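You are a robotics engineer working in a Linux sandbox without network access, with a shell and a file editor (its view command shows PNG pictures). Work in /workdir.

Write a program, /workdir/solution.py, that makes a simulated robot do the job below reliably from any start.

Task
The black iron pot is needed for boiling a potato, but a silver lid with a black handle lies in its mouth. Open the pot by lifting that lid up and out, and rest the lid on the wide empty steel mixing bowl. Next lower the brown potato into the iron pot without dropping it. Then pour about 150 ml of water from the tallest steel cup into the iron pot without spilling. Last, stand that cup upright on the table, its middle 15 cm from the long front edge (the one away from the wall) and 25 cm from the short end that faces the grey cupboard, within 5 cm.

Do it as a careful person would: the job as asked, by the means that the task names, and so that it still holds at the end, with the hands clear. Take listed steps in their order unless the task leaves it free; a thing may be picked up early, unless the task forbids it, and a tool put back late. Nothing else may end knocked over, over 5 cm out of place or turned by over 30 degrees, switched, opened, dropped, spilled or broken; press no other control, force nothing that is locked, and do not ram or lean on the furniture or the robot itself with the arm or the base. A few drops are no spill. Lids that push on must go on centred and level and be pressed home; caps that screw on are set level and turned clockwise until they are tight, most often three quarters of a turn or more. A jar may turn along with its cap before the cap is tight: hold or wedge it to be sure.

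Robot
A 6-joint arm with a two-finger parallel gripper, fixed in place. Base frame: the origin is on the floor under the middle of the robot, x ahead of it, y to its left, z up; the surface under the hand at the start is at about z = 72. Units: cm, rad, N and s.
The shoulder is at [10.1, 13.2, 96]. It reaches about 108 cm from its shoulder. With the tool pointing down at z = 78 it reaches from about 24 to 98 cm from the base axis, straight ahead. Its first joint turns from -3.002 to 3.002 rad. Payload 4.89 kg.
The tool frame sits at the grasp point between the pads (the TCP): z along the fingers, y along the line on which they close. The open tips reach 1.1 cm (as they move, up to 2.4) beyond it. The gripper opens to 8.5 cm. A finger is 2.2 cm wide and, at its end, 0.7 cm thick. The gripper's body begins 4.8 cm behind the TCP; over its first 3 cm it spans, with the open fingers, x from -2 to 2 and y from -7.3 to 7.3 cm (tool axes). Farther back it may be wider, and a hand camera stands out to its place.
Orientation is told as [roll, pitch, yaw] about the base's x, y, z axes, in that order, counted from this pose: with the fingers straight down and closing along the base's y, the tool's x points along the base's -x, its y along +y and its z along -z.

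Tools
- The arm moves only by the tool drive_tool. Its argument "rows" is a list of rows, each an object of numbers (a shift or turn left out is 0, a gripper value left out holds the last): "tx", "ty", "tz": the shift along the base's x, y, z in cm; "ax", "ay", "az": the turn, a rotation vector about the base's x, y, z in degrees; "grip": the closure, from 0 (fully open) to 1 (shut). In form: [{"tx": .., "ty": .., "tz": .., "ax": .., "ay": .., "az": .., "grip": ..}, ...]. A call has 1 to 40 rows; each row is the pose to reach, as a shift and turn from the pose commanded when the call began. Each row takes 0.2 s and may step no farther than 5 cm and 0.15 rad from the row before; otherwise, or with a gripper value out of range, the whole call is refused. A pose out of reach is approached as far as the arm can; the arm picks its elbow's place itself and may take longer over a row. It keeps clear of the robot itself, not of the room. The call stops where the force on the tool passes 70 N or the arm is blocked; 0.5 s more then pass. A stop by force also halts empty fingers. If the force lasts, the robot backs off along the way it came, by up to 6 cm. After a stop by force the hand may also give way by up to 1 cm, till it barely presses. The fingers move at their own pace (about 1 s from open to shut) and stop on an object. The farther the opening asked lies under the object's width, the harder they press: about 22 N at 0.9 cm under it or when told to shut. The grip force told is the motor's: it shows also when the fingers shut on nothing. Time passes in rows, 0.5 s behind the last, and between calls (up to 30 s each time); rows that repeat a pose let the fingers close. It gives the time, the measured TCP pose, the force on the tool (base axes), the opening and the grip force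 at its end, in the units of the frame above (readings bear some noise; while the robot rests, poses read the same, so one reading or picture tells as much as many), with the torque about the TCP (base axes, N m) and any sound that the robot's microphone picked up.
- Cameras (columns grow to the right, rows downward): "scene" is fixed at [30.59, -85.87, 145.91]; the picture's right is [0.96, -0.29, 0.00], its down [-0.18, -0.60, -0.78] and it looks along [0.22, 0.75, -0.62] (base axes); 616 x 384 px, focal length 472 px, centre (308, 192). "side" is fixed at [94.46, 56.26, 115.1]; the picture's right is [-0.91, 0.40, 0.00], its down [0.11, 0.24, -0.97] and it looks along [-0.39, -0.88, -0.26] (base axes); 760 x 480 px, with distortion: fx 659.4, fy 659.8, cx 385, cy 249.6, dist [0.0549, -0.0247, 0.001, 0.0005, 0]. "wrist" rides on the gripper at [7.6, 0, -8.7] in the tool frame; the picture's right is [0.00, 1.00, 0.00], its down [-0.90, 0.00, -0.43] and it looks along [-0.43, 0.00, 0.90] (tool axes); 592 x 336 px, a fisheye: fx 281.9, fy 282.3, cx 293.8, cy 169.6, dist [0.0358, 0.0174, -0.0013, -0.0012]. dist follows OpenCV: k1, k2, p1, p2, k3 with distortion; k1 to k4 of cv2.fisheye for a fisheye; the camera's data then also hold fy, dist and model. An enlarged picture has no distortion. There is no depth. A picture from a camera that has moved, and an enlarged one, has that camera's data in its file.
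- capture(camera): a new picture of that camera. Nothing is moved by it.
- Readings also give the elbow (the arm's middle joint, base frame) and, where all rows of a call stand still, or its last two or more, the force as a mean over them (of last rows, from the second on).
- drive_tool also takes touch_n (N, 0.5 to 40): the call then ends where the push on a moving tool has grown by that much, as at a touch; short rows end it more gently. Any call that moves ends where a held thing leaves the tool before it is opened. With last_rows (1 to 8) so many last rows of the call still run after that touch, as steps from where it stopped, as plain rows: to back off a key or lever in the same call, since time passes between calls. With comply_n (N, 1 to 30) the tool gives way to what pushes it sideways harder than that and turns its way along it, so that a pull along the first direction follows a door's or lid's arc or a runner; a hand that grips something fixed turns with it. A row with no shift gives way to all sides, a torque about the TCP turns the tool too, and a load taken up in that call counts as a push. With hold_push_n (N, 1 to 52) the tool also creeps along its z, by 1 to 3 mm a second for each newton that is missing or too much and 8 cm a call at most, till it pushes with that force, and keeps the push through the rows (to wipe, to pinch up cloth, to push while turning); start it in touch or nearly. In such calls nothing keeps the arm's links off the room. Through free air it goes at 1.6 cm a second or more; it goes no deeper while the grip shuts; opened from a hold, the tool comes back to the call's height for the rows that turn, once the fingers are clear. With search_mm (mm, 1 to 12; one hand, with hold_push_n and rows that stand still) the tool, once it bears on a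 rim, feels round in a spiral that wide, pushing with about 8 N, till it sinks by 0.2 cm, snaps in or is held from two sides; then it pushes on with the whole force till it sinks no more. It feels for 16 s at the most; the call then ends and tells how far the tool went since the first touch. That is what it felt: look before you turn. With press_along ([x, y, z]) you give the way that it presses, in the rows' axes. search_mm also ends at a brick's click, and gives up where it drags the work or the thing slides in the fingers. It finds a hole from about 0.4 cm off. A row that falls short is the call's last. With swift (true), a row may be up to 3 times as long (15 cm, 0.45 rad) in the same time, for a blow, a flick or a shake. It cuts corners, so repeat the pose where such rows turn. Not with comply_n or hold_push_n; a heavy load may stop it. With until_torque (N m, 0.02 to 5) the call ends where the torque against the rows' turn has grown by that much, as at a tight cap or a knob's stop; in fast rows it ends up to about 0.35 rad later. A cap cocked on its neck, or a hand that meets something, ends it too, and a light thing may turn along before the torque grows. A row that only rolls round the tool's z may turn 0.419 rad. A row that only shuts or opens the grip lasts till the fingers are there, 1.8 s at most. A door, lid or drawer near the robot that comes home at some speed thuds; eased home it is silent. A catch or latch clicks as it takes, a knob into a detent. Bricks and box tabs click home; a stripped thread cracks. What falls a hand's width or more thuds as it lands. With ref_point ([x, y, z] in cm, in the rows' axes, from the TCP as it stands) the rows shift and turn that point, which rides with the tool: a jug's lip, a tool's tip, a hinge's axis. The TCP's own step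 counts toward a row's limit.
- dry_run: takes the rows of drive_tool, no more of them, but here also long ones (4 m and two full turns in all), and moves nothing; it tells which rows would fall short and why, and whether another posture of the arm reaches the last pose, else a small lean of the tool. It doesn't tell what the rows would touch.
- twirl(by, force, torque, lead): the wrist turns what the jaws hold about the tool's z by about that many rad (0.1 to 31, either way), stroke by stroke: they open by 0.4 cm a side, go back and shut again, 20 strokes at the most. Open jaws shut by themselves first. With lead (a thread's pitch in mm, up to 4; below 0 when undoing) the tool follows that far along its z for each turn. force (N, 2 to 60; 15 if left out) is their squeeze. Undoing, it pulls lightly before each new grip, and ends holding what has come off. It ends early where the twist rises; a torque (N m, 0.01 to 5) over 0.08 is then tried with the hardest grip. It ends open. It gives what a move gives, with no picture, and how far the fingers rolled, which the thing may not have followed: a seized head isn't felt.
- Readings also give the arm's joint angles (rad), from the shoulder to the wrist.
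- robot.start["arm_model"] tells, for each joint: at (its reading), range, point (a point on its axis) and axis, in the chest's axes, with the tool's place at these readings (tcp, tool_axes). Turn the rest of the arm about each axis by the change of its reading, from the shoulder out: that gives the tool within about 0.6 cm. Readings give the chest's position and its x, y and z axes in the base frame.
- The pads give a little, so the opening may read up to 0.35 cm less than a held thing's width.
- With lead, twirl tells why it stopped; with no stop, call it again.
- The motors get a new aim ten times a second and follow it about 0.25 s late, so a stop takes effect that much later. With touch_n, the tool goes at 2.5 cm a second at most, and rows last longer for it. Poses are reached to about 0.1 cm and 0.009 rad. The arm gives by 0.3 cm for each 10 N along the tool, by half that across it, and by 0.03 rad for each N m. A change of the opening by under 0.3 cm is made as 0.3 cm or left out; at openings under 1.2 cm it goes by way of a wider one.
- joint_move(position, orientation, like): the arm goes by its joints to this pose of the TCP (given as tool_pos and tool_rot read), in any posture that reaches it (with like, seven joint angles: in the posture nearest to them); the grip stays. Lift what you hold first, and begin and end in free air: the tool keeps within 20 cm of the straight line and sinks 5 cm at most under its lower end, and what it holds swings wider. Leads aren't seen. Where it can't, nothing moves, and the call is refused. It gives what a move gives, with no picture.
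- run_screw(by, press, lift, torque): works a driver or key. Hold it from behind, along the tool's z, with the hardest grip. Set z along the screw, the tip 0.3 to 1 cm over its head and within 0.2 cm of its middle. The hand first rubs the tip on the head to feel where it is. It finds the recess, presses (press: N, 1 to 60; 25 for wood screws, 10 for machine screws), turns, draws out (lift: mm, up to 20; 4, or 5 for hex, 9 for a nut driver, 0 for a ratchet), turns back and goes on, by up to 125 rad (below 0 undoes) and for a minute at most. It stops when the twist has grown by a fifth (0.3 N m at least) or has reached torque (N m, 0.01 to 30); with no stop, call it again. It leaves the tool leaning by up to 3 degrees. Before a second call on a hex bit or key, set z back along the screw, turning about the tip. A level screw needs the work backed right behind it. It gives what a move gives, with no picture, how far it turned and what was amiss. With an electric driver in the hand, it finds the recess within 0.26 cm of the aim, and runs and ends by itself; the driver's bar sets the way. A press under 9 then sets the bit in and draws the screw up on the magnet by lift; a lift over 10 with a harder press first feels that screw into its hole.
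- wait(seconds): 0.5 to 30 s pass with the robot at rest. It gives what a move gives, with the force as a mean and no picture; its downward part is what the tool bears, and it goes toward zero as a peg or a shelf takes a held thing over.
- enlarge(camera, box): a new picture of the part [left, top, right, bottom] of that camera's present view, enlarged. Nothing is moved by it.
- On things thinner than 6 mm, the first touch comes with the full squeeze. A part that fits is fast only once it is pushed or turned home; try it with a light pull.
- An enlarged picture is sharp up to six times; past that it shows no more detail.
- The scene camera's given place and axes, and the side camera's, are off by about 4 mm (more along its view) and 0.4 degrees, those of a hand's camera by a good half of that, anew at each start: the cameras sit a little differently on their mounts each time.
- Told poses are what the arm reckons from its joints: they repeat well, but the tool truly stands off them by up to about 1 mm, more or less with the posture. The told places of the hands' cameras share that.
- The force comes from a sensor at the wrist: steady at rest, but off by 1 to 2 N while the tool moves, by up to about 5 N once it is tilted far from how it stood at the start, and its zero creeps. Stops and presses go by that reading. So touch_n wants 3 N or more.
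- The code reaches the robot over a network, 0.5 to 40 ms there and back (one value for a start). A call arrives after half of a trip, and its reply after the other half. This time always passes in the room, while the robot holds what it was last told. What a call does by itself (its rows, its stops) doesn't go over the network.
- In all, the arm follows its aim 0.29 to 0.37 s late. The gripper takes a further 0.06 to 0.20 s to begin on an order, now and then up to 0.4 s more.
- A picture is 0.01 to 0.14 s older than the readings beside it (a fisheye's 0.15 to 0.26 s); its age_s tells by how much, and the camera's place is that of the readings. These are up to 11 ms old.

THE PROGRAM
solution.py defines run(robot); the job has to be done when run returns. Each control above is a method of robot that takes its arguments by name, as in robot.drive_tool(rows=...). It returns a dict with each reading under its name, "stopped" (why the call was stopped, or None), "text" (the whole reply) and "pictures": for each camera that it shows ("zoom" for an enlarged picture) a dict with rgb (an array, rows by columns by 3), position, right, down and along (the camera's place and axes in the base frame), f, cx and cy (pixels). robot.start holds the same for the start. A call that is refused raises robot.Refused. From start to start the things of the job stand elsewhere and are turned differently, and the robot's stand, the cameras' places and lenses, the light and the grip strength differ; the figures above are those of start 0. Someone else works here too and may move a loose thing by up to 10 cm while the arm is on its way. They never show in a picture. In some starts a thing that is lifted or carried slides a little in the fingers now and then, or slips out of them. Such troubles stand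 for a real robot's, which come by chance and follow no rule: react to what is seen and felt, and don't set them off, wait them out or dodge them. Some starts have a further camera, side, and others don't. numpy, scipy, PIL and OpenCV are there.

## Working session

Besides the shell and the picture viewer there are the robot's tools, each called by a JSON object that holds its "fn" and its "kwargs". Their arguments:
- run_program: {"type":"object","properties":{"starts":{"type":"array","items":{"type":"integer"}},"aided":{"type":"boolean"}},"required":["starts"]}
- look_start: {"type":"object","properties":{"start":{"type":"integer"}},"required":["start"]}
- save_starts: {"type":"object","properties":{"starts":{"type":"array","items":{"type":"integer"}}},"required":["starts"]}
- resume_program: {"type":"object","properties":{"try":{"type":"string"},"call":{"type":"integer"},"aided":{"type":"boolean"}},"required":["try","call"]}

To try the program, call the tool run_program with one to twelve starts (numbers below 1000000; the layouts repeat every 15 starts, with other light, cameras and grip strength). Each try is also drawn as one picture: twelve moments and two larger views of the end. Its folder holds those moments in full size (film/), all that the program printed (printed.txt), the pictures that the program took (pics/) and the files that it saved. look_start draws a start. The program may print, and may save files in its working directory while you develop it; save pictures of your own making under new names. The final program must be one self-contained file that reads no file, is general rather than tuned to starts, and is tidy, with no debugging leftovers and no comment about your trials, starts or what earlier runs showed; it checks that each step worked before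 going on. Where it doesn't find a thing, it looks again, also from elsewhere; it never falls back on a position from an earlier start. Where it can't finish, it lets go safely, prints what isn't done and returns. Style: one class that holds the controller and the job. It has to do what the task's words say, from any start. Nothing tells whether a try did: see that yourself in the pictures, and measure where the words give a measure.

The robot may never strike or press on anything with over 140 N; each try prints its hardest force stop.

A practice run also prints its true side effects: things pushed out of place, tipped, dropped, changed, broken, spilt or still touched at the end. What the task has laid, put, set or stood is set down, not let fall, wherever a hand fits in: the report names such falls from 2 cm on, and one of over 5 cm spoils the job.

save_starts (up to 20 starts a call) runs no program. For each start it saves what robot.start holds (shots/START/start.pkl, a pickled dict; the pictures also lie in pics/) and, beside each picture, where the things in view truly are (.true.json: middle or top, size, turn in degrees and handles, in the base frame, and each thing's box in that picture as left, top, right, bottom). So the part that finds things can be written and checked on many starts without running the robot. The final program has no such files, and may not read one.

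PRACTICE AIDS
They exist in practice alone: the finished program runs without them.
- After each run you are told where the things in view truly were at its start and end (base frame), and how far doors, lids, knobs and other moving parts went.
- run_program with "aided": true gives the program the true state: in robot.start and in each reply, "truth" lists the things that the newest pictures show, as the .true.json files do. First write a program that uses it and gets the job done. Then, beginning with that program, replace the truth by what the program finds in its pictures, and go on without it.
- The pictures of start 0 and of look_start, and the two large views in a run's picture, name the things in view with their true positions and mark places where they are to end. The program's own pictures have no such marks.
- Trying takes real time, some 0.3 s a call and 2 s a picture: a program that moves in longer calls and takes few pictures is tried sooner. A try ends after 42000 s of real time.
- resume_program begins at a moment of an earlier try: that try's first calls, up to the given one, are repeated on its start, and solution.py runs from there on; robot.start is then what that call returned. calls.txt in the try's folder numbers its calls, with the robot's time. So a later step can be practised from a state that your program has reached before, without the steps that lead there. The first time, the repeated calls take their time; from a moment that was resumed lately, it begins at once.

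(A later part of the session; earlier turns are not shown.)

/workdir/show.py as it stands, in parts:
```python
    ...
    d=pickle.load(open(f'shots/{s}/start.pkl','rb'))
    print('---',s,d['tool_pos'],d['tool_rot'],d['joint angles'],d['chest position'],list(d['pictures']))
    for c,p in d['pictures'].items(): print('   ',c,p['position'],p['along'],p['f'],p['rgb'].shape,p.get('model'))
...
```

View /workdir/pics/all_scene_0.png

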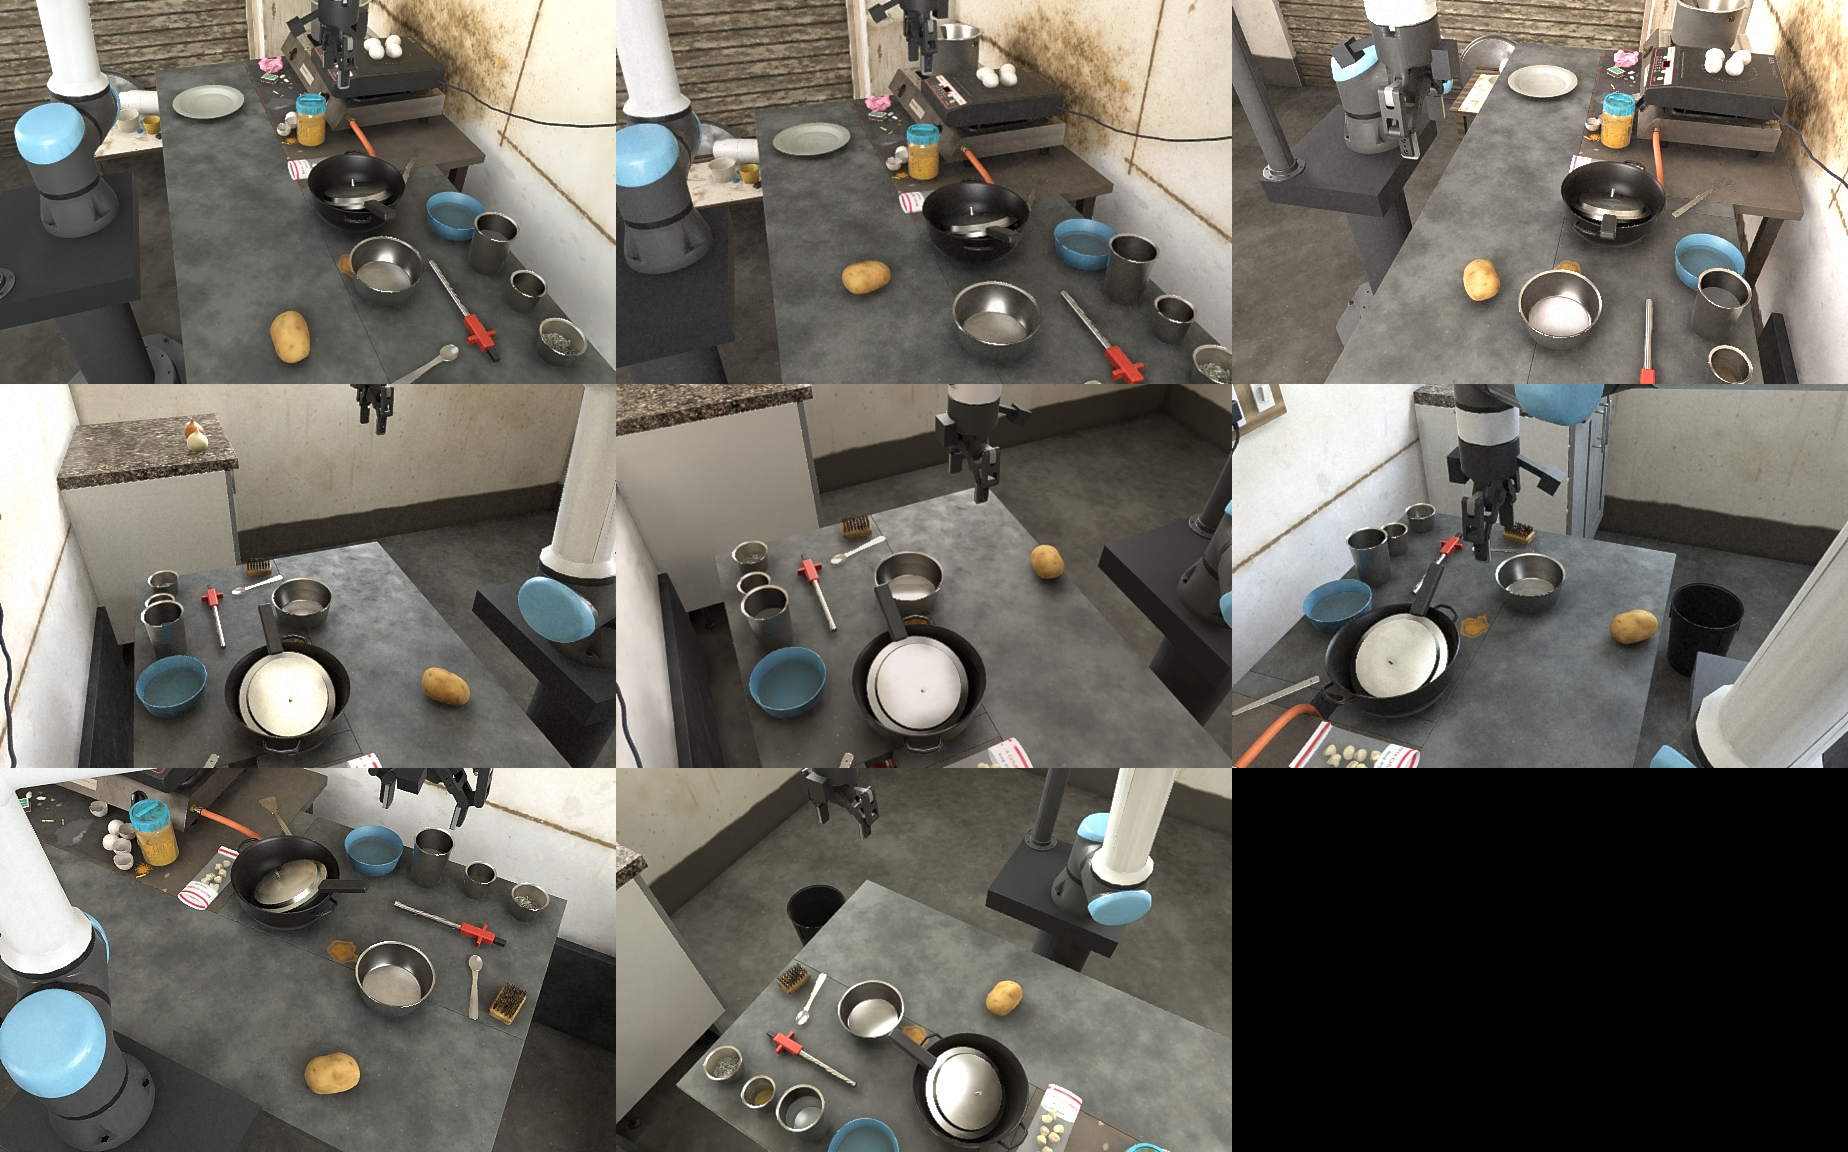

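View /workdir/pics/all_scene_1.png

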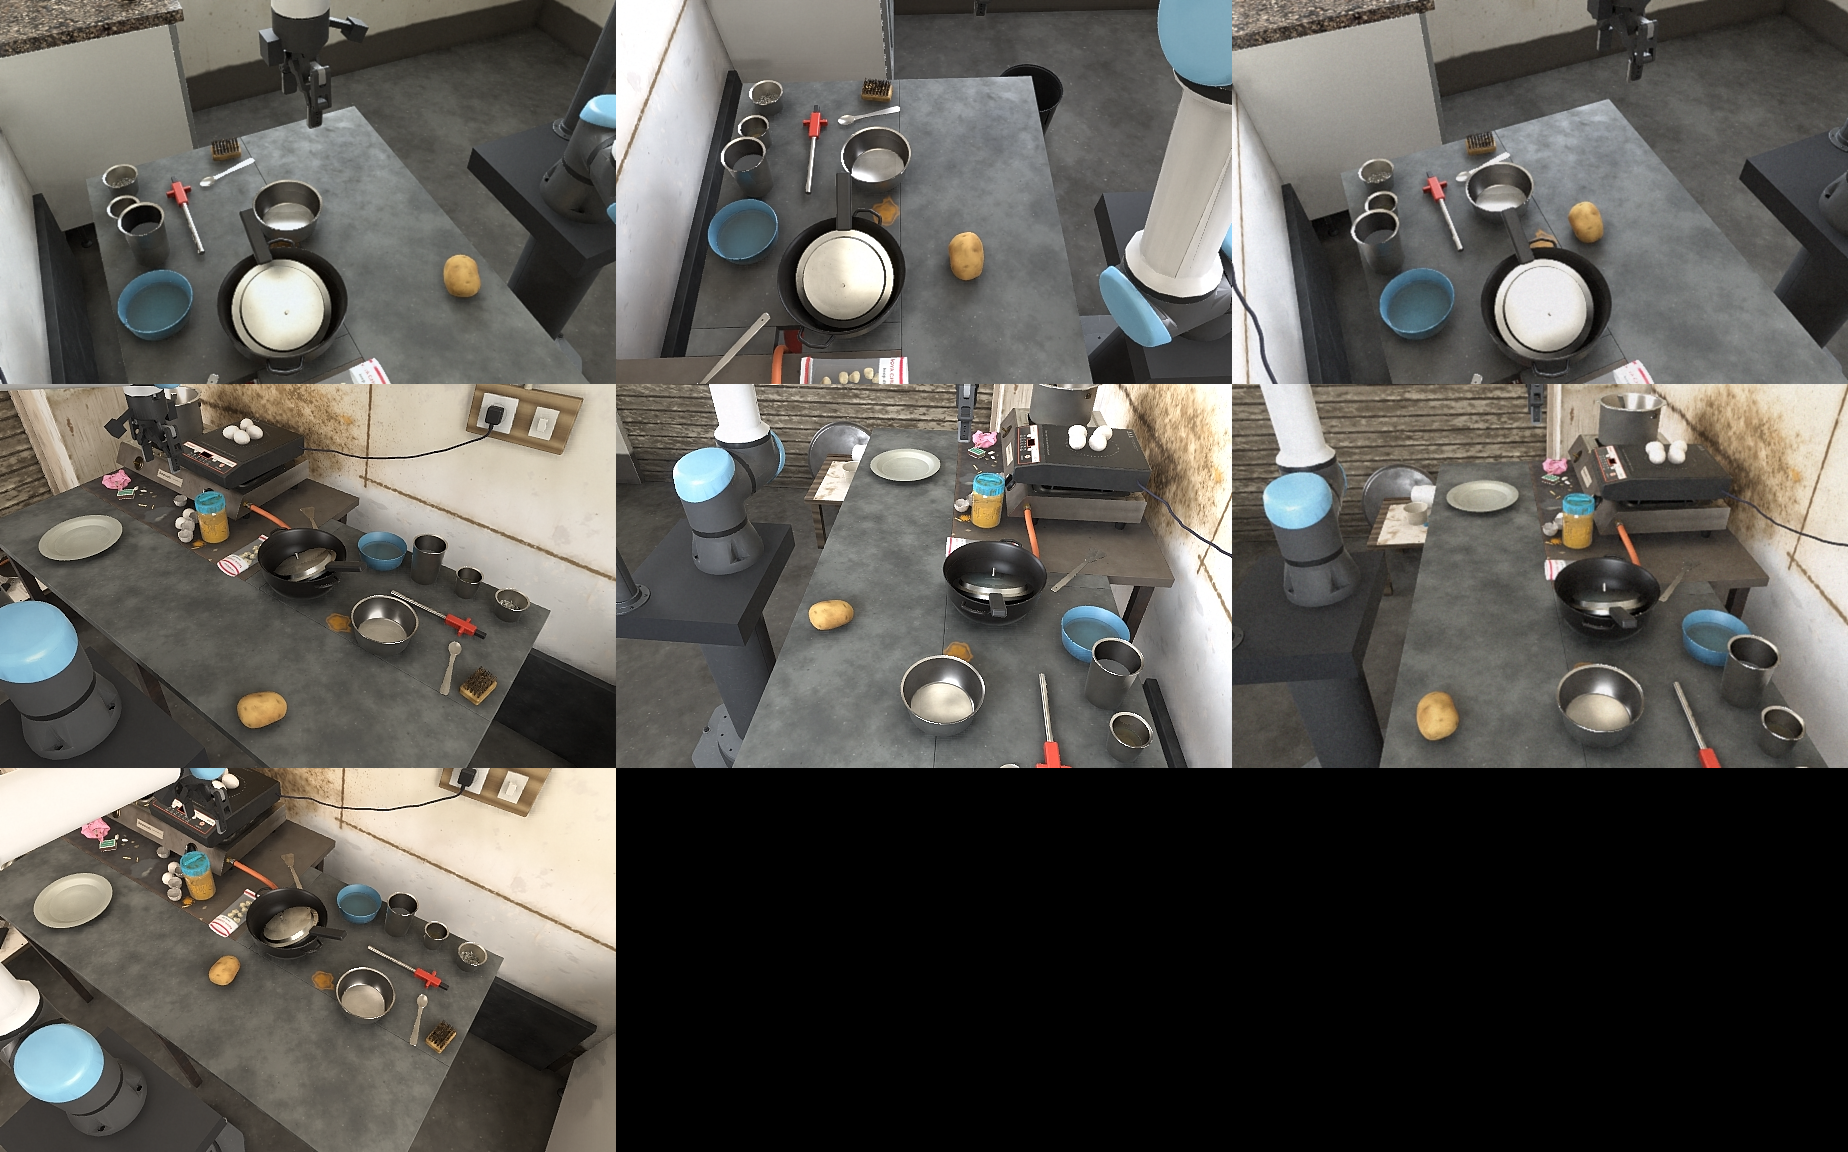

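View /workdir/pics/all_side_0.png

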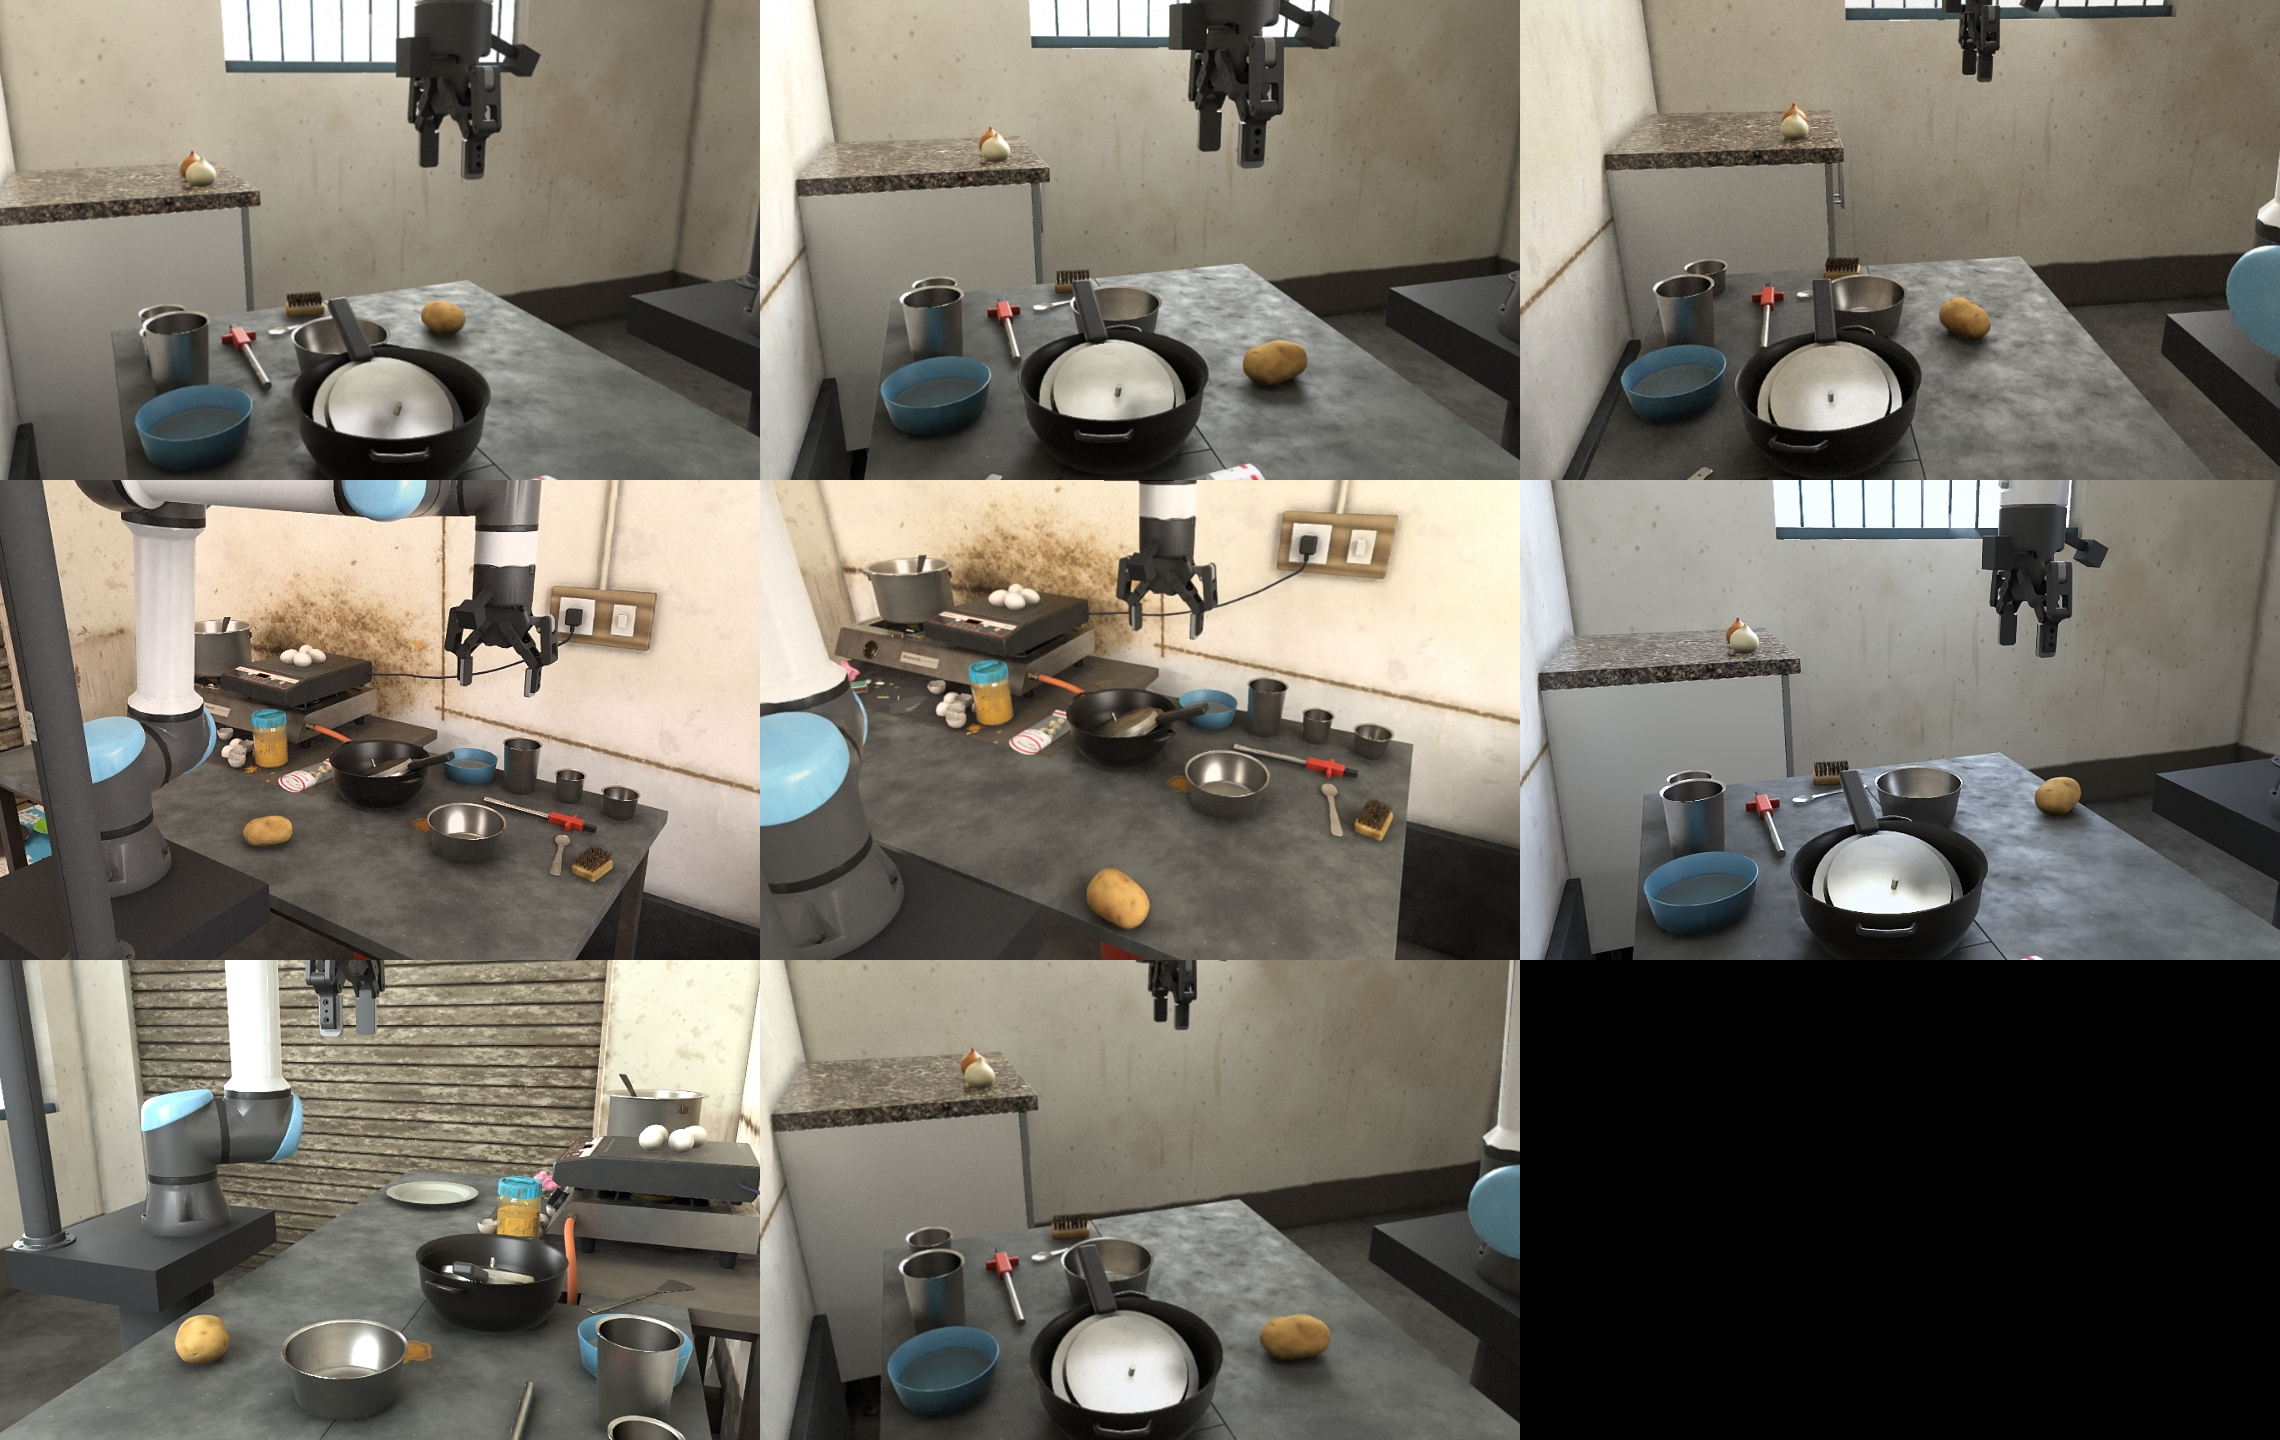

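View /workdir/pics/all_wrist_0.png

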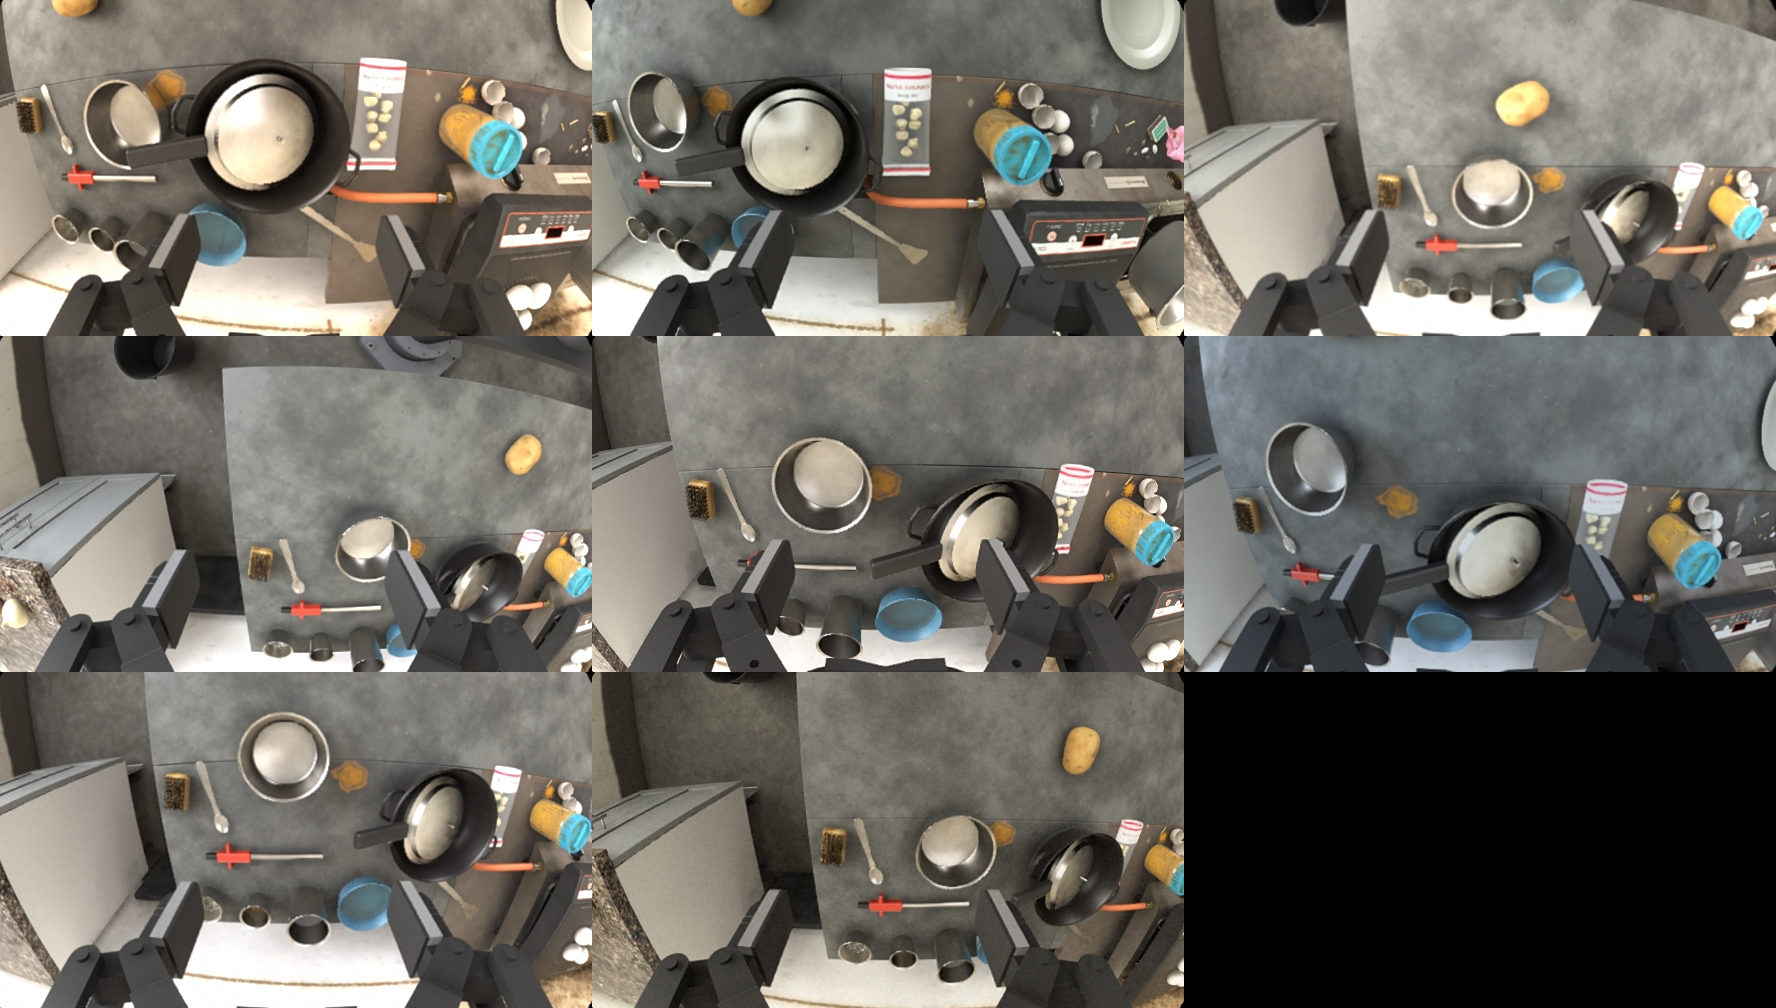

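```bash
mkdir -p /workdir/dev; cd /workdir; cat > dev/base.py <<'E'
import numpy as np, cv2, pickle, time
from scipy.spatial.transform import Rotation as Rot

DOWN = np.diag([-1.0, 1.0, -1.0])

def Rz(d): return Rot.from_euler('z', d, degrees=True).as_matrix()
def Ry(d): return Rot.from_euler('y', d, degrees=True).as_matrix()
def Rx(d): return Rot.from_euler('x', d, degrees=True).as_matrix()
def hand(yaw, lean=0.0):
    "fingers lean by `lean` degrees from straight down toward the heading yaw; camera behind"
    return Rz(yaw) @ Ry(-lean) @ DOWN

class Base:
    def __init__(s, robot):
        s.robot = robot; s.log = []; s.take(robot.start)
    def take(s, r, tag=''):
        s.r = r
        if 'tool_pos' in r:
            s.p = np.array(r['tool_pos'], float)
            s.R = Rot.from_euler('xyz', r['tool_rot']).as_matrix() @ DOWN
        return r
    def show(s, tag):
        r = s.r
        print(tag, 't', r.get('time_s'), r.get('tool_pos'), r.get('tool_rot'), 'F', r.get('contact_force'), 'T', r.get('torque'), 'op', r.get('opening'), r.get('finger_force'), 'q', r.get('joint angles'), r.get('stopped'))
    def rows(s, poses, step=4.0, turn=0.12):
        out = []; p0, R0 = s.p, s.R
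        for p, R in poses:
            p = np.array(p, float)
            w = Rot.from_matrix(R @ R0.T).as_rotvec()
            n = max(1, int(np.ceil(max(np.linalg.norm(p - p0) / step, np.linalg.norm(w) / turn))))
            for k in range(1, n + 1):
                out.append((p0 + (p - p0) * k / n, Rot.from_rotvec(w * k / n).as_matrix() @ R0))
            p0, R0 = p, R
        return out
    def go(s, p=None, R=None, step=4.0, turn=0.12, grip=None, **kw):
        p = s.p if p is None else p; R = s.R if R is None else R
        return s.follow(s.rows([(p, R)], step, turn), grip, **kw)
    def follow(s, path, grip=None, **kw):
        while path:
            part, path = path[:40], path[40:]
            rows = []
            for p, R in part:
                t = p - s.p; a = np.degrees(Rot.from_matrix(R @ s.R.T).as_rotvec())
                row = dict(tx=float(t[0]), ty=float(t[1]), tz=float(t[2]), ax=float(a[0]), ay=float(a[1]), az=float(a[2]))
                if grip is not None: row['grip'] = float(grip)
                rows.append(row)
            s.take(s.robot.drive_tool(rows=rows, **kw))
            if s.r['stopped']: break
        return s.r
    def grip(s, g, n=1):
        return s.take(s.robot.drive_tool(rows=[dict(grip=float(g))] * n))
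    def snap(s, cam, tag):
        r = s.robot.capture(camera=cam)
        s.log.append((tag, r['pictures'][cam], s.p.copy(), s.R.copy()))
        return r['pictures'][cam]
    def zoom(s, cam, box, tag):
        r = s.robot.enlarge(camera=cam, box=[int(round(b)) for b in box])
        s.log.append((tag, r['pictures']['zoom'], s.p.copy(), s.R.copy()))
        return r['pictures']['zoom']
    def save(s):
        pickle.dump(s.log, open('log.pkl', 'wb'))

def project(pic, P):
    P = np.asarray(P, float); d = P - np.asarray(pic['position'])
    x, y, z = d @ np.asarray(pic['right']), d @ np.asarray(pic['down']), d @ np.asarray(pic['along'])
    m = pic.get('model')
    if m == 'fisheye':
        r = np.hypot(x, y) + 1e-12; t = np.arctan2(r, z); k = pic['dist']
        td = t * (1 + k[0]*t**2 + k[1]*t**4 + k[2]*t**6 + k[3]*t**8)
        a, b = x / r * td, y / r * td
    else:
        a, b = x / z, y / z
        if m == 'radial':
            k1, k2, p1, p2, k3 = pic['dist']; r2 = a*a + b*b; g = 1 + k1*r2 + k2*r2**2 + k3*r2**3
            a, b = a*g + 2*p1*a*b + p2*(r2 + 2*a*a), b*g + p1*(r2 + 2*b*b) + 2*p2*a*b
    return np.stack([pic['cx'] + pic['f'] * a, pic['cy'] + pic.get('fy', pic['f']) * b], -1)
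E
cat > dev/ex1.py <<'E'
def run(robot):
    b = Base(robot)
    def zoom_at(cam, pic, P, half, tag):
        u = project(pic, P)
        h, w = pic['rgb'].shape[:2]
        box = [max(0,u[0]-half), max(0,u[1]-half), min(w,u[0]+half), min(h,u[1]+half)]
        z = b.zoom(cam, box, tag); print(tag, box, {k: (v if k != 'rgb' else v.shape) for k, v in z.items()})
    P = robot.start['pictures']
    zoom_at('side', P['side'], [86,-31,77.6], 60, 'side_cup')
    zoom_at('scene', P['scene'], [86,-31,77.6], 50, 'scene_cup')
    r = b.go([62,-18,104], hand(0)); print(r['text']); print(list(r.keys()), list(r['pictures']))
    w = b.snap('wrist', 'over_handle')
    for k in range(6):
        r = b.take(robot.wait(seconds=1.0)); print(r['text'].replace('\n',' | '))
    for k in range(3):
        r = b.take(robot.wait(seconds=10.0)); print(r['text'].replace('\n',' | '))
    b.go([66,-10,96], hand(0)); b.show('low'); w = b.snap('wrist', 'low_pot')
    b.go([50,-14,92], hand(0,50)); b.show('side lid'); w = b.snap('wrist', 'side_lid')
    zoom_at('wrist', w, [65.8,-16,81], 130, 'side_lid_z')
    b.go([60,-25,102], hand(0,30))
    b.go([76,-31,90], hand(0,45)); b.show('cup45'); w = b.snap('wrist', 'cup45')
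    zoom_at('wrist', w, [86,-31,78], 80, 'cup45_z')
    for k in range(3):
        r = b.take(robot.wait(seconds=2.0)); print(r['text'].replace('\n',' | '))
    b.go([80,-31,100], hand(0,0))
    b.go([90,-31,92], hand(0,0)); b.show('cup top'); w = b.snap('wrist', 'cuptop')
    zoom_at('wrist', w, [86,-31,80], 80, 'cuptop_z')
    b.go([80,-31,104], hand(0,0))
    b.save()
E
cat dev/base.py dev/ex1.py > solution.py
```

```text
(no output)
```

{"fn": "run_program", "kwargs": {"starts": [0]}}

```text
start 0: the program ran to its end; ended at 62 s after 30 calls; force stops 0; side effects: none; picture: runs/002_start0/film.png
truly, at the start (base frame, cm): small cooker lid middle [65.8, -11.1, 80.4], turned -90.0 degrees; steel mixing bowl middle [63.4, -29.7, 75.1], turned -2.0 degrees; potato middle [41.7, -38.3, 74.6], turned 91.0 degrees; black iron pot middle [65.8, -6.5, 76.4], turned -90.0 degrees; steel water cup middle [86.0, -31.0, 77.6], turned -90.0 degrees; cooking table top [58.5, 13.4, 72.0], turned -90.0 degrees; soya chunk middle [61.3, 9.1, 72.9], turned -148.0 degrees; open soya chunk packet middle [63.5, 10.4, 73.4]; soya chunk middle [63.9, 9.6, 72.8], turned 108.0 degrees; soya chunk middle [59.7, 9.9, 72.7], turned -88.0 degrees; soya chunk middle [65.7, 9.8, 72.9], turned 11.0 degrees; soya chunk middle [61.9, 11.8, 72.8], turned -171.0 degrees; soya chunk middle [63.9, 11.7, 72.7], turned 52.0 degrees; blue jar lid middle [64.8, 26.1, 83.8], turned -90.0 degrees; soya chunk middle [68.8, 10.5, 73.0], turned -77.0 degrees; soya chunk middle [67.1, 11.5, 72.8], turned -47.0 degrees
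truly, at the end (base frame, cm): small cooker lid middle [65.8, -11.1, 80.4], turned -90.0 degrees; steel mixing bowl middle [63.4, -29.7, 75.1], turned -2.0 degrees; potato middle [41.7, -38.3, 74.6], turned 91.0 degrees; black iron pot middle [65.8, -6.5, 76.4], turned -90.0 degrees; steel water cup middle [86.0, -31.0, 77.6], turned -90.0 degrees; cooking table top [58.5, 13.4, 72.0], turned -90.0 degrees; small oil cup middle [87.0, -42.0, 75.1], turned -90.0 degrees; gas lighter middle [75.0, -38.7, 72.9], turned -90.0 degrees; bowl of soapy water middle [86.0, -18.0, 74.3], turned -90.0 degrees; lighter plunger middle [75.0, -50.8, 72.9], slid to -0.0 (shut 0.0, open 1.2); steel rice cup middle [86.0, -53.0, 74.6], turned -90.0 degrees; cooktop cord middle [106.8, -4.9, 92.2]; steel teaspoon middle [62.8, -49.4, 72.2], turned -165.0 degrees; scrubbing brush middle [61.0, -56.0, 73.7], turned -10.0 degrees
truly, parts that move: lighter plunger slides from 0 (shut) to 12 (open) mm: -0 at the start, -0 to -0 on the way, -0 at the end; socket switch turns from -10 (shut) to 10 (open) degrees: 10 at the start, 10 to 10 on the way, 10 at the end
0.9683, -0.0017, -0.2498]), 'f': 534.5, 'cx': 344.9, 'cy': 384.2, 'age_s': 0.242, 'rgb': (592, 592, 3)}
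cup45 t 49.4 [75.98, -30.99, 90.06] [-0.009, -0.786, 0.009] F [-0.9, -1.2, -1.2] T [0.07, -0.26, 0.12] op 8.52 0.1 q [-0.75, 0.635, 0.0, 1.765, 3.033, 1.07, -0.588] None
cup45_z [np.float64(214.73905712473066), np.float64(34.11181685099217), np.float64(374.73905712473066), np.float64(194.11181685099217)] {'position': array([ 64.47, -31.05,  90.86]), 'right': array([-0.0022,  1.    , -0.0064]), 'down': array([0.3359, 0.0068, 0.9419]), 'along': array([ 9.419e-01, -1.000e-04, -3.359e-01]), 'f': 946.5, 'cx': 291.2, 'cy': 504.3, 'age_s': 0.235, 'rgb': (592, 592, 3)}
time_s: 52.0 | tool_pos: [75.97, -30.99, 89.95] | tool_rot: [-0.009, -0.787, 0.009] | contact_force: [-1.1, -0.9, -1.5] | mean force: [-0.6, -1.02, -1.32] | torque: [0.05, -0.31, 0.1] | opening: 8.52 | finger_force: 0.1 | joint angles: [-0.75, 0.639, 0.0, 1.766, 3.039, 1.07, -0.586] | elbow: [24.99, -16.71, 130.11] | chest position: [-0.0, -0.0, 95.99] | chest axes: [[1.0, 0.0, 0.0], [0.0, 1.0, 0.0], [0.0, 0.0, 1.0]]
time_s: 54.5 | tool_pos: [75.97, -31.0, 89.95] | tool_rot: [-0.009, -0.787, 0.009] | contact_force: [-0.6, -0.9, -1.4] | mean force: [-0.58, -0.99, -1.35] | torque: [0.05, -0.26, 0.11] | opening: 8.52 | finger_force: 0.0 | joint angles: [-0.75, 0.639, 0.0, 1.766, 3.039, 1.07, -0.586] | elbow: [24.99, -16.71, 130.11] | chest position: [-0.0, -0.0, 95.99] | chest axes: [[1.0, 0.0, 0.0], [0.0, 1.0, 0.0], [0.0, 0.0, 1.0]]
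time_s: 57.0 | tool_pos: [75.97, -31.0, 89.95] | tool_rot: [-0.009, -0.787, 0.009] | contact_force: [-0.7, -0.7, -1.4] | mean force: [-0.55, -0.97, -1.36] | torque: [0.03, -0.27, 0.09] | opening: 8.52 | finger_force: 0.1 | joint angles: [-0.75, 0.639, 0.0, 1.766, 3.039, 1.07, -0.586] | elbow: [24.99, -16.71, 130.11] | chest position: [-0.0, -0.0, 95.99] | chest axes: [[1.0, 0.0, 0.0], [0.0, 1.0, 0.0], [0.0, 0.0, 1.0]]
cup top t 60.9 [89.99, -30.99, 91.98] [-0.003, 0.002, 0.0] F [-1.0, 0.6, -0.3] T [-0.09, -0.14, 0.01] op 8.52 0.1 q [-0.503, 1.203, 0.0, 0.244, 1.445, 1.574, -0.503] None
cuptop_z [np.float64(215.0833310290446), np.float64(13.627087053324843), np.float64(375.0833310290446), np.float64(173.62708705332483)] {'position': array([ 82.41, -30.99, 100.69]), 'right': array([ 3.0e-04,  1.0e+00, -4.7e-03]), 'down': array([0.9047, 0.0017, 0.4259]), 'along': array([ 0.426 , -0.0045, -0.9047]), 'f': 924.7, 'cx': 291.1, 'cy': 576.1, 'age_s': 0.218, 'rgb': (592, 592, 3)}
```

```bash
cd /workdir; ls runs/002_start0 runs/002_start0/pics; cat runs/002_start0/calls.txt; head -c 7000 runs/002_start0/printed.txt
cat > dev/mont.py <<'E'
import sys,pickle,numpy as np
from PIL import Image, ImageDraw
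def montage(ims,out,cols=3,labels=None,scale=1.0):
    if scale!=1: ims=[np.array(Image.fromarray(i).resize((int(i.shape[1]*scale),int(i.shape[0]*scale)),Image.LANCZOS)) for i in ims]
    h=max(i.shape[0] for i in ims);w=max(i.shape[1] for i in ims)
    cols=min(cols,len(ims))
    M=Image.new('RGB',(w*cols,h*((len(ims)+cols-1)//cols)));D=ImageDraw.Draw(M)
    for k,i in enumerate(ims):
        M.paste(Image.fromarray(i),(k%cols*w,k//cols*h))
        if labels: D.text((k%cols*w+3,k//cols*h+3),str(labels[k]),fill=(255,255,0))
    M.save(out)
if __name__=='__main__':
    L=pickle.load(open(sys.argv[1]+'/log.pkl','rb'))
    if len(sys.argv)>3: L=[l for l in L if any(l[0].startswith(t) for t in sys.argv[3:])]
    montage([l[1]['rgb'] for l in L],'pics/m.png',int(sys.argv[2]),[l[0] for l in L])
E
python3 dev/mont.py runs/002_start0 3
```

```text
runs/002_start0:
calls.txt
film
film.png
log.pkl
pics
printed.txt
solution.py

runs/002_start0/pics:
000_scene.json
000_scene.png
000_side.json
000_side.png
000_wrist.json
000_wrist.png
001_zoom.json
001_zoom.png
002_zoom.json
002_zoom.png
004_wrist.json
004_wrist.png
019_wrist.json
019_wrist.png
021_wrist.json
021_wrist.png
022_zoom.json
022_zoom.png
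026_wrist.json
026_wrist.png
027_zoom.json
027_zoom.png
035_wrist.json
035_wrist.png
036_zoom.json
036_zoom.png
1 0.1 s enlarge
2 0.1 s enlarge
3 1.7 s drive_tool
4 1.7 s capture
5 3.2 s wait
6 4.7 s wait
7 6.2 s wait
8 7.7 s wait
9 9.2 s wait
10 10.7 s wait
11 21.2 s wait
12 31.7 s wait
13 42.2 s wait
14 43.6 s drive_tool
15 43.6 s capture
16 45.9 s drive_tool
17 45.9 s capture
18 45.9 s enlarge
19 47.6 s drive_tool
20 49.4 s drive_tool
21 49.4 s capture
22 49.5 s enlarge
23 52.0 s wait
24 54.5 s wait
25 57.0 s wait
26 59.2 s drive_tool
27 60.9 s drive_tool
28 60.9 s capture
29 60.9 s enlarge
30 62.4 s drive_tool
side_cup [np.float64(122.45716612627217), np.float64(295.8751115224394), np.float64(242.45716612627217), np.float64(415.8751115224394)] {'position': array([ 94.46,  56.26, 115.1 ]), 'right': array([-0.9147,  0.4041,  0.    ]), 'down': array([ 0.1057,  0.2393, -0.9652]), 'along': array([-0.39  , -0.8828, -0.2616]), 'f': 2647.3, 'cx': 1189.2, 'cy': -184.5, 'age_s': 0.037, 'rgb': (479, 760, 3)}
scene_cup [np.float64(441.1883345567284), np.float64(195.02915738117716), np.float64(541.1883345567285), np.float64(295.02915738117713)] {'position': array([ 30.59, -85.87, 145.91]), 'right': array([ 0.9579, -0.2872,  0.    ]), 'down': array([-0.1789, -0.5965, -0.7824]), 'along': array([ 0.2247,  0.7494, -0.6228]), 'f': 1811.8, 'cx': -394.7, 'cy': -11.5, 'age_s': 0.093, 'rgb': (384, 616, 3)}
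time_s: 1.7
tool_pos: [61.99, -18.04, 103.95]
tool_rot: [0.002, 0.002, -0.002]
contact_force: [-0.6, 0.5, 1.0]
torque: [-0.06, -0.06, 0.0]
opening: 8.52
finger_force: 0.1
joint angles: [-0.541, 0.22, 0.0, 1.59, 1.808, 1.569, -0.541]
elbow: [14.3, -4.2, 137.51]
joints allow a turn about the tool's z of: [3.491, -2.443]
chest position: [-0.0, -0.0, 95.99]
chest axes: [[1.0, -0.0001, 0.0], [0.0001, 1.0, 0.0], [0.0, 0.0, 1.0]]
['stopped', 'text', 'time_s', 'tool_pos', 'tool_rot', 'contact_force', 'torque', 'opening', 'finger_force', 'joint angles', 'elbow', "joints allow a turn about the tool's z of", 'chest position', 'chest axes', 'pictures'] []
time_s: 3.2 | tool_pos: [62.0, -17.99, 103.97] | tool_rot: [0.0, 0.0, -0.002] | contact_force: [-0.7, 0.5, 1.0] | mean force: [-0.83, 0.49, 0.91] | torque: [-0.04, -0.08, 0.01] | opening: 8.52 | finger_force: 0.0 | joint angles: [-0.541, 0.218, 0.0, 1.592, 1.81, 1.571, -0.539] | elbow: [14.3, -4.2, 137.51] | chest position: [-0.0, -0.0, 95.99] | chest axes: [[1.0, 0.0, 0.0], [0.0, 1.0, 0.0], [0.0, 0.0, 1.0]]
time_s: 4.7 | tool_pos: [62.0, -17.99, 103.97] | tool_rot: [0.0, 0.0, -0.002] | contact_force: [-1.1, 0.6, 1.3] | mean force: [-0.86, 0.48, 0.9] | torque: [-0.07, -0.13, 0.01] | opening: 8.52 | finger_force: 0.0 | joint angles: [-0.541, 0.218, 0.0, 1.592, 1.81, 1.571, -0.539] | elbow: [14.3, -4.2, 137.51] | chest position: [-0.0, -0.0, 95.99] | chest axes: [[1.0, 0.0, 0.0], [0.0, 1.0, 0.0], [0.0, 0.0, 1.0]]
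time_s: 6.2 | tool_pos: [62.0, -17.99, 103.97] | tool_rot: [0.0, 0.0, -0.002] | contact_force: [-0.7, 0.5, 1.0] | mean force: [-0.83, 0.46, 0.89] | torque: [-0.05, -0.08, 0.0] | opening: 8.52 | finger_force: 0.0 | joint angles: [-0.541, 0.218, 0.0, 1.592, 1.81, 1.571, -0.539] | elbow: [14.3, -4.2, 137.51] | chest position: [-0.0, -0.0, 95.99] | chest axes: [[1.0, 0.0, 0.0], [0.0, 1.0, 0.0], [0.0, 0.0, 1.0]]
time_s: 7.7 | tool_pos: [62.0, -17.99, 103.97] | tool_rot: [0.0, 0.0, -0.002] | contact_force: [-0.5, 0.4, 0.9] | mean force: [-0.87, 0.46, 0.9] | torque: [-0.04, -0.05, 0.01] | opening: 8.52 | finger_force: 0.0 | joint angles: [-0.541, 0.218, 0.0, 1.592, 1.81, 1.571, -0.539] | elbow: [14.3, -4.2, 137.51] | chest position: [-0.0, -0.0, 95.99] | chest axes: [[1.0, 0.0, 0.0], [0.0, 1.0, 0.0], [0.0, 0.0, 1.0]]
time_s: 9.2 | tool_pos: [62.0, -17.99, 103.97] | tool_rot: [0.0, 0.0, -0.002] | contact_force: [-0.7, 0.2, 1.0] | mean force: [-0.85, 0.48, 0.9] | torque: [-0.01, -0.08, 0.01] | opening: 8.52 | finger_force: 0.0 | joint angles: [-0.541, 0.218, 0.0, 1.592, 1.81, 1.571, -0.539] | elbow: [14.3, -4.2, 137.51] | chest position: [-0.0, -0.0, 95.99] | chest axes: [[1.0, 0.0, 0.0], [0.0, 1.0, 0.0], [0.0, 0.0, 1.0]]
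time_s: 10.7 | tool_pos: [62.0, -17.99, 103.97] | tool_rot: [0.0, 0.0, -0.002] | contact_force: [-0.9, 0.4, 0.9] | mean force: [-0.85, 0.5, 0.91] | torque: [-0.04, -0.1, 0.01] | opening: 8.52 | finger_force: 0.0 | joint angles: [-0.541, 0.218, 0.0, 1.592, 1.81, 1.571, -0.539] | elbow: [14.3, -4.2, 137.51] | chest position: [-0.0, -0.0, 95.99] | chest axes: [[1.0, 0.0, 0.0], [0.0, 1.0, 0.0], [0.0, 0.0, 1.0]]
time_s: 21.2 | tool_pos: [62.0, -17.99, 103.97] | tool_rot: [0.0, 0.0, -0.002] | contact_force: [-0.7, 0.1, 0.8] | mean force: [-0.86, 0.46, 0.89] | torque: [0.01, -0.07, 0.0] | opening: 8.52 | finger_force: 0.0 | joint angles: [-0.541, 0.218, 0.0, 1.592, 1.81, 1.571, -0.539] | elbow: [14.3, -4.2, 137.51] | chest position: [-0.0, -0.0, 95.99] | chest axes: [[1.0, 0.0, 0.0], [0.0, 1.0, 0.0], [0.0, 0.0, 1.0]]
time_s: 31.7 | tool_pos: [62.0, -17.99, 103.97] | tool_rot: [0.0, 0.0, -0.002] | contact_force: [-0.8, 0.5, 0.9] | mean force: [-0.88, 0.47, 0.88] | torque: [-0.05, -0.09, 0.01] | opening: 8.52 | finger_force: 0.1 | joint angles: [-0.541, 0.218, 0.0, 1.592, 1.81, 1.571, -0.539] | elbow: [14.3, -4.2, 137.51] | chest position: [-0.0, -0.0, 95.99] | chest axes: [[1.0, 0.0, 0.0], [0.0, 1.0, 0.0], [0.0, 0.0, 1.0]]
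time_s: 42.2 | tool_pos: [62.0, -18.0, 103.97] | tool_rot: [0.0, 0.0, -0.002] | contact_force: [-0.7, 0.3, 0.9] | mean force: [-0.89, 0.47, 0.84] | torque: [-0.02, -0.07, 0.0] | opening: 8.52 | finger_force: 0.1 | joint angles: [-0.541, 0.218, 0.0, 1.592, 1.81, 1.571, -0.539] | elbow: [14.3, -4.2, 137.51] | chest position: [-0.0, -0.0, 95.99] | chest axes: [[1.0, 0.0, 0.0], [0.0, 1.0, 0.0], [0.0, 0.0, 1.0]]
low t 43.6 [66.01, -10.02, 96.01] [0.0, 0.002, 0.0] F [-0.8, -0.2, 0.7] T [0.03, -0.13, 0.02] op 8.52 0.0 q [-0.387, 0.326, 0.0, 1.667, 1.991, 1.571, -0.386] None
side lid t 45.9 [49.98, -13.96, 92.06] [-0.002, -0.876, 0.0] F [-0.5, -1.7, -0.7] T [0.12, -0.18, 0.2] op 8.52 0.1 q [-0.983, 0.066, 0.0, 2.695, 3.349, 0.88, -0.764] None
side_lid_z [np.float64(144.75386811538692), np.float64(4.517851081378922), np.float64(404.7538681153869), np.float64(264.5178510813789)] {'position': array([ 38.43, -13.96,  91.83]), 'right': array([ 0.0014,  1.    , -0.0014]), 'down': array([0.2498, 0.001 , 0.9683]), 'along': array([ 0.9683, -0.0017, -0.2498]), 'f': 534.5, 'cx': 344.9, 'cy': 384.2, 'age_s': 0.242, 'rgb': (592, 592, 3)}
cup45 t 49.4 [75.98, -30.99, 90.06] [-0.009, -0.786, 0.009] F [-0.9, -1.2, -1.2] T [0.07, -0.26, 0.12] op 8.52 0.1 q [-0.75, 0.635, 0.0, 1.765, 3.033, 1.07, -0.588] None
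cup45_z [np.float64(214.73905712473066), np.float64(34.11181685099217), np.float64(374.73905712473066), np.float64(194.11181685099217)] {'position': array([ 64.47, -31.05,  90.86]), 'right': array([-0.0022,  1.    , -0.0064]), 'down': array([0.3359, 0.0068, 0.9419]), 'along': array([ 9.419e-01, -1.000e-04, -3.359e-01]), 'f': 946.5, 'cx': 291.2, 'cy': 504.3, 'age_s': 0.235, 'rgb': (592, 592, 3)}
time_s: 52.0 | tool_pos: [75.97, -30.99, 89.95] | tool_rot: [-0.009, -0.787, 0.009] | contact_force: [-1.1, -0.9, -1.5] | mean force: [-0.6, -1.02, -1.32] | torque: [0.05, -0.31, 0.1] | opening: 8.52 | finger_force: 0.1 | joint angles: [-0.75, 0.639, 0.0, 1.766, 3.039, 1.07, -0.586] | elbow: [24.99, -16.71, 130.11] | chest position: [-0.0, -0.0, 95.99] | chest axes: [[1.0, 0.0, 0.0], [0.0, 1.0, 0.0], [0.0, 0.0, 1.0]]
time_s: 54.5 | tool_pos: [75.97, -31.0, 89.95] | tool_rot: [-0.009, -0.787, 0.009] | contact_force: [-0.6, -0.9, -1.4] | mean force: [-0.58, -0
```

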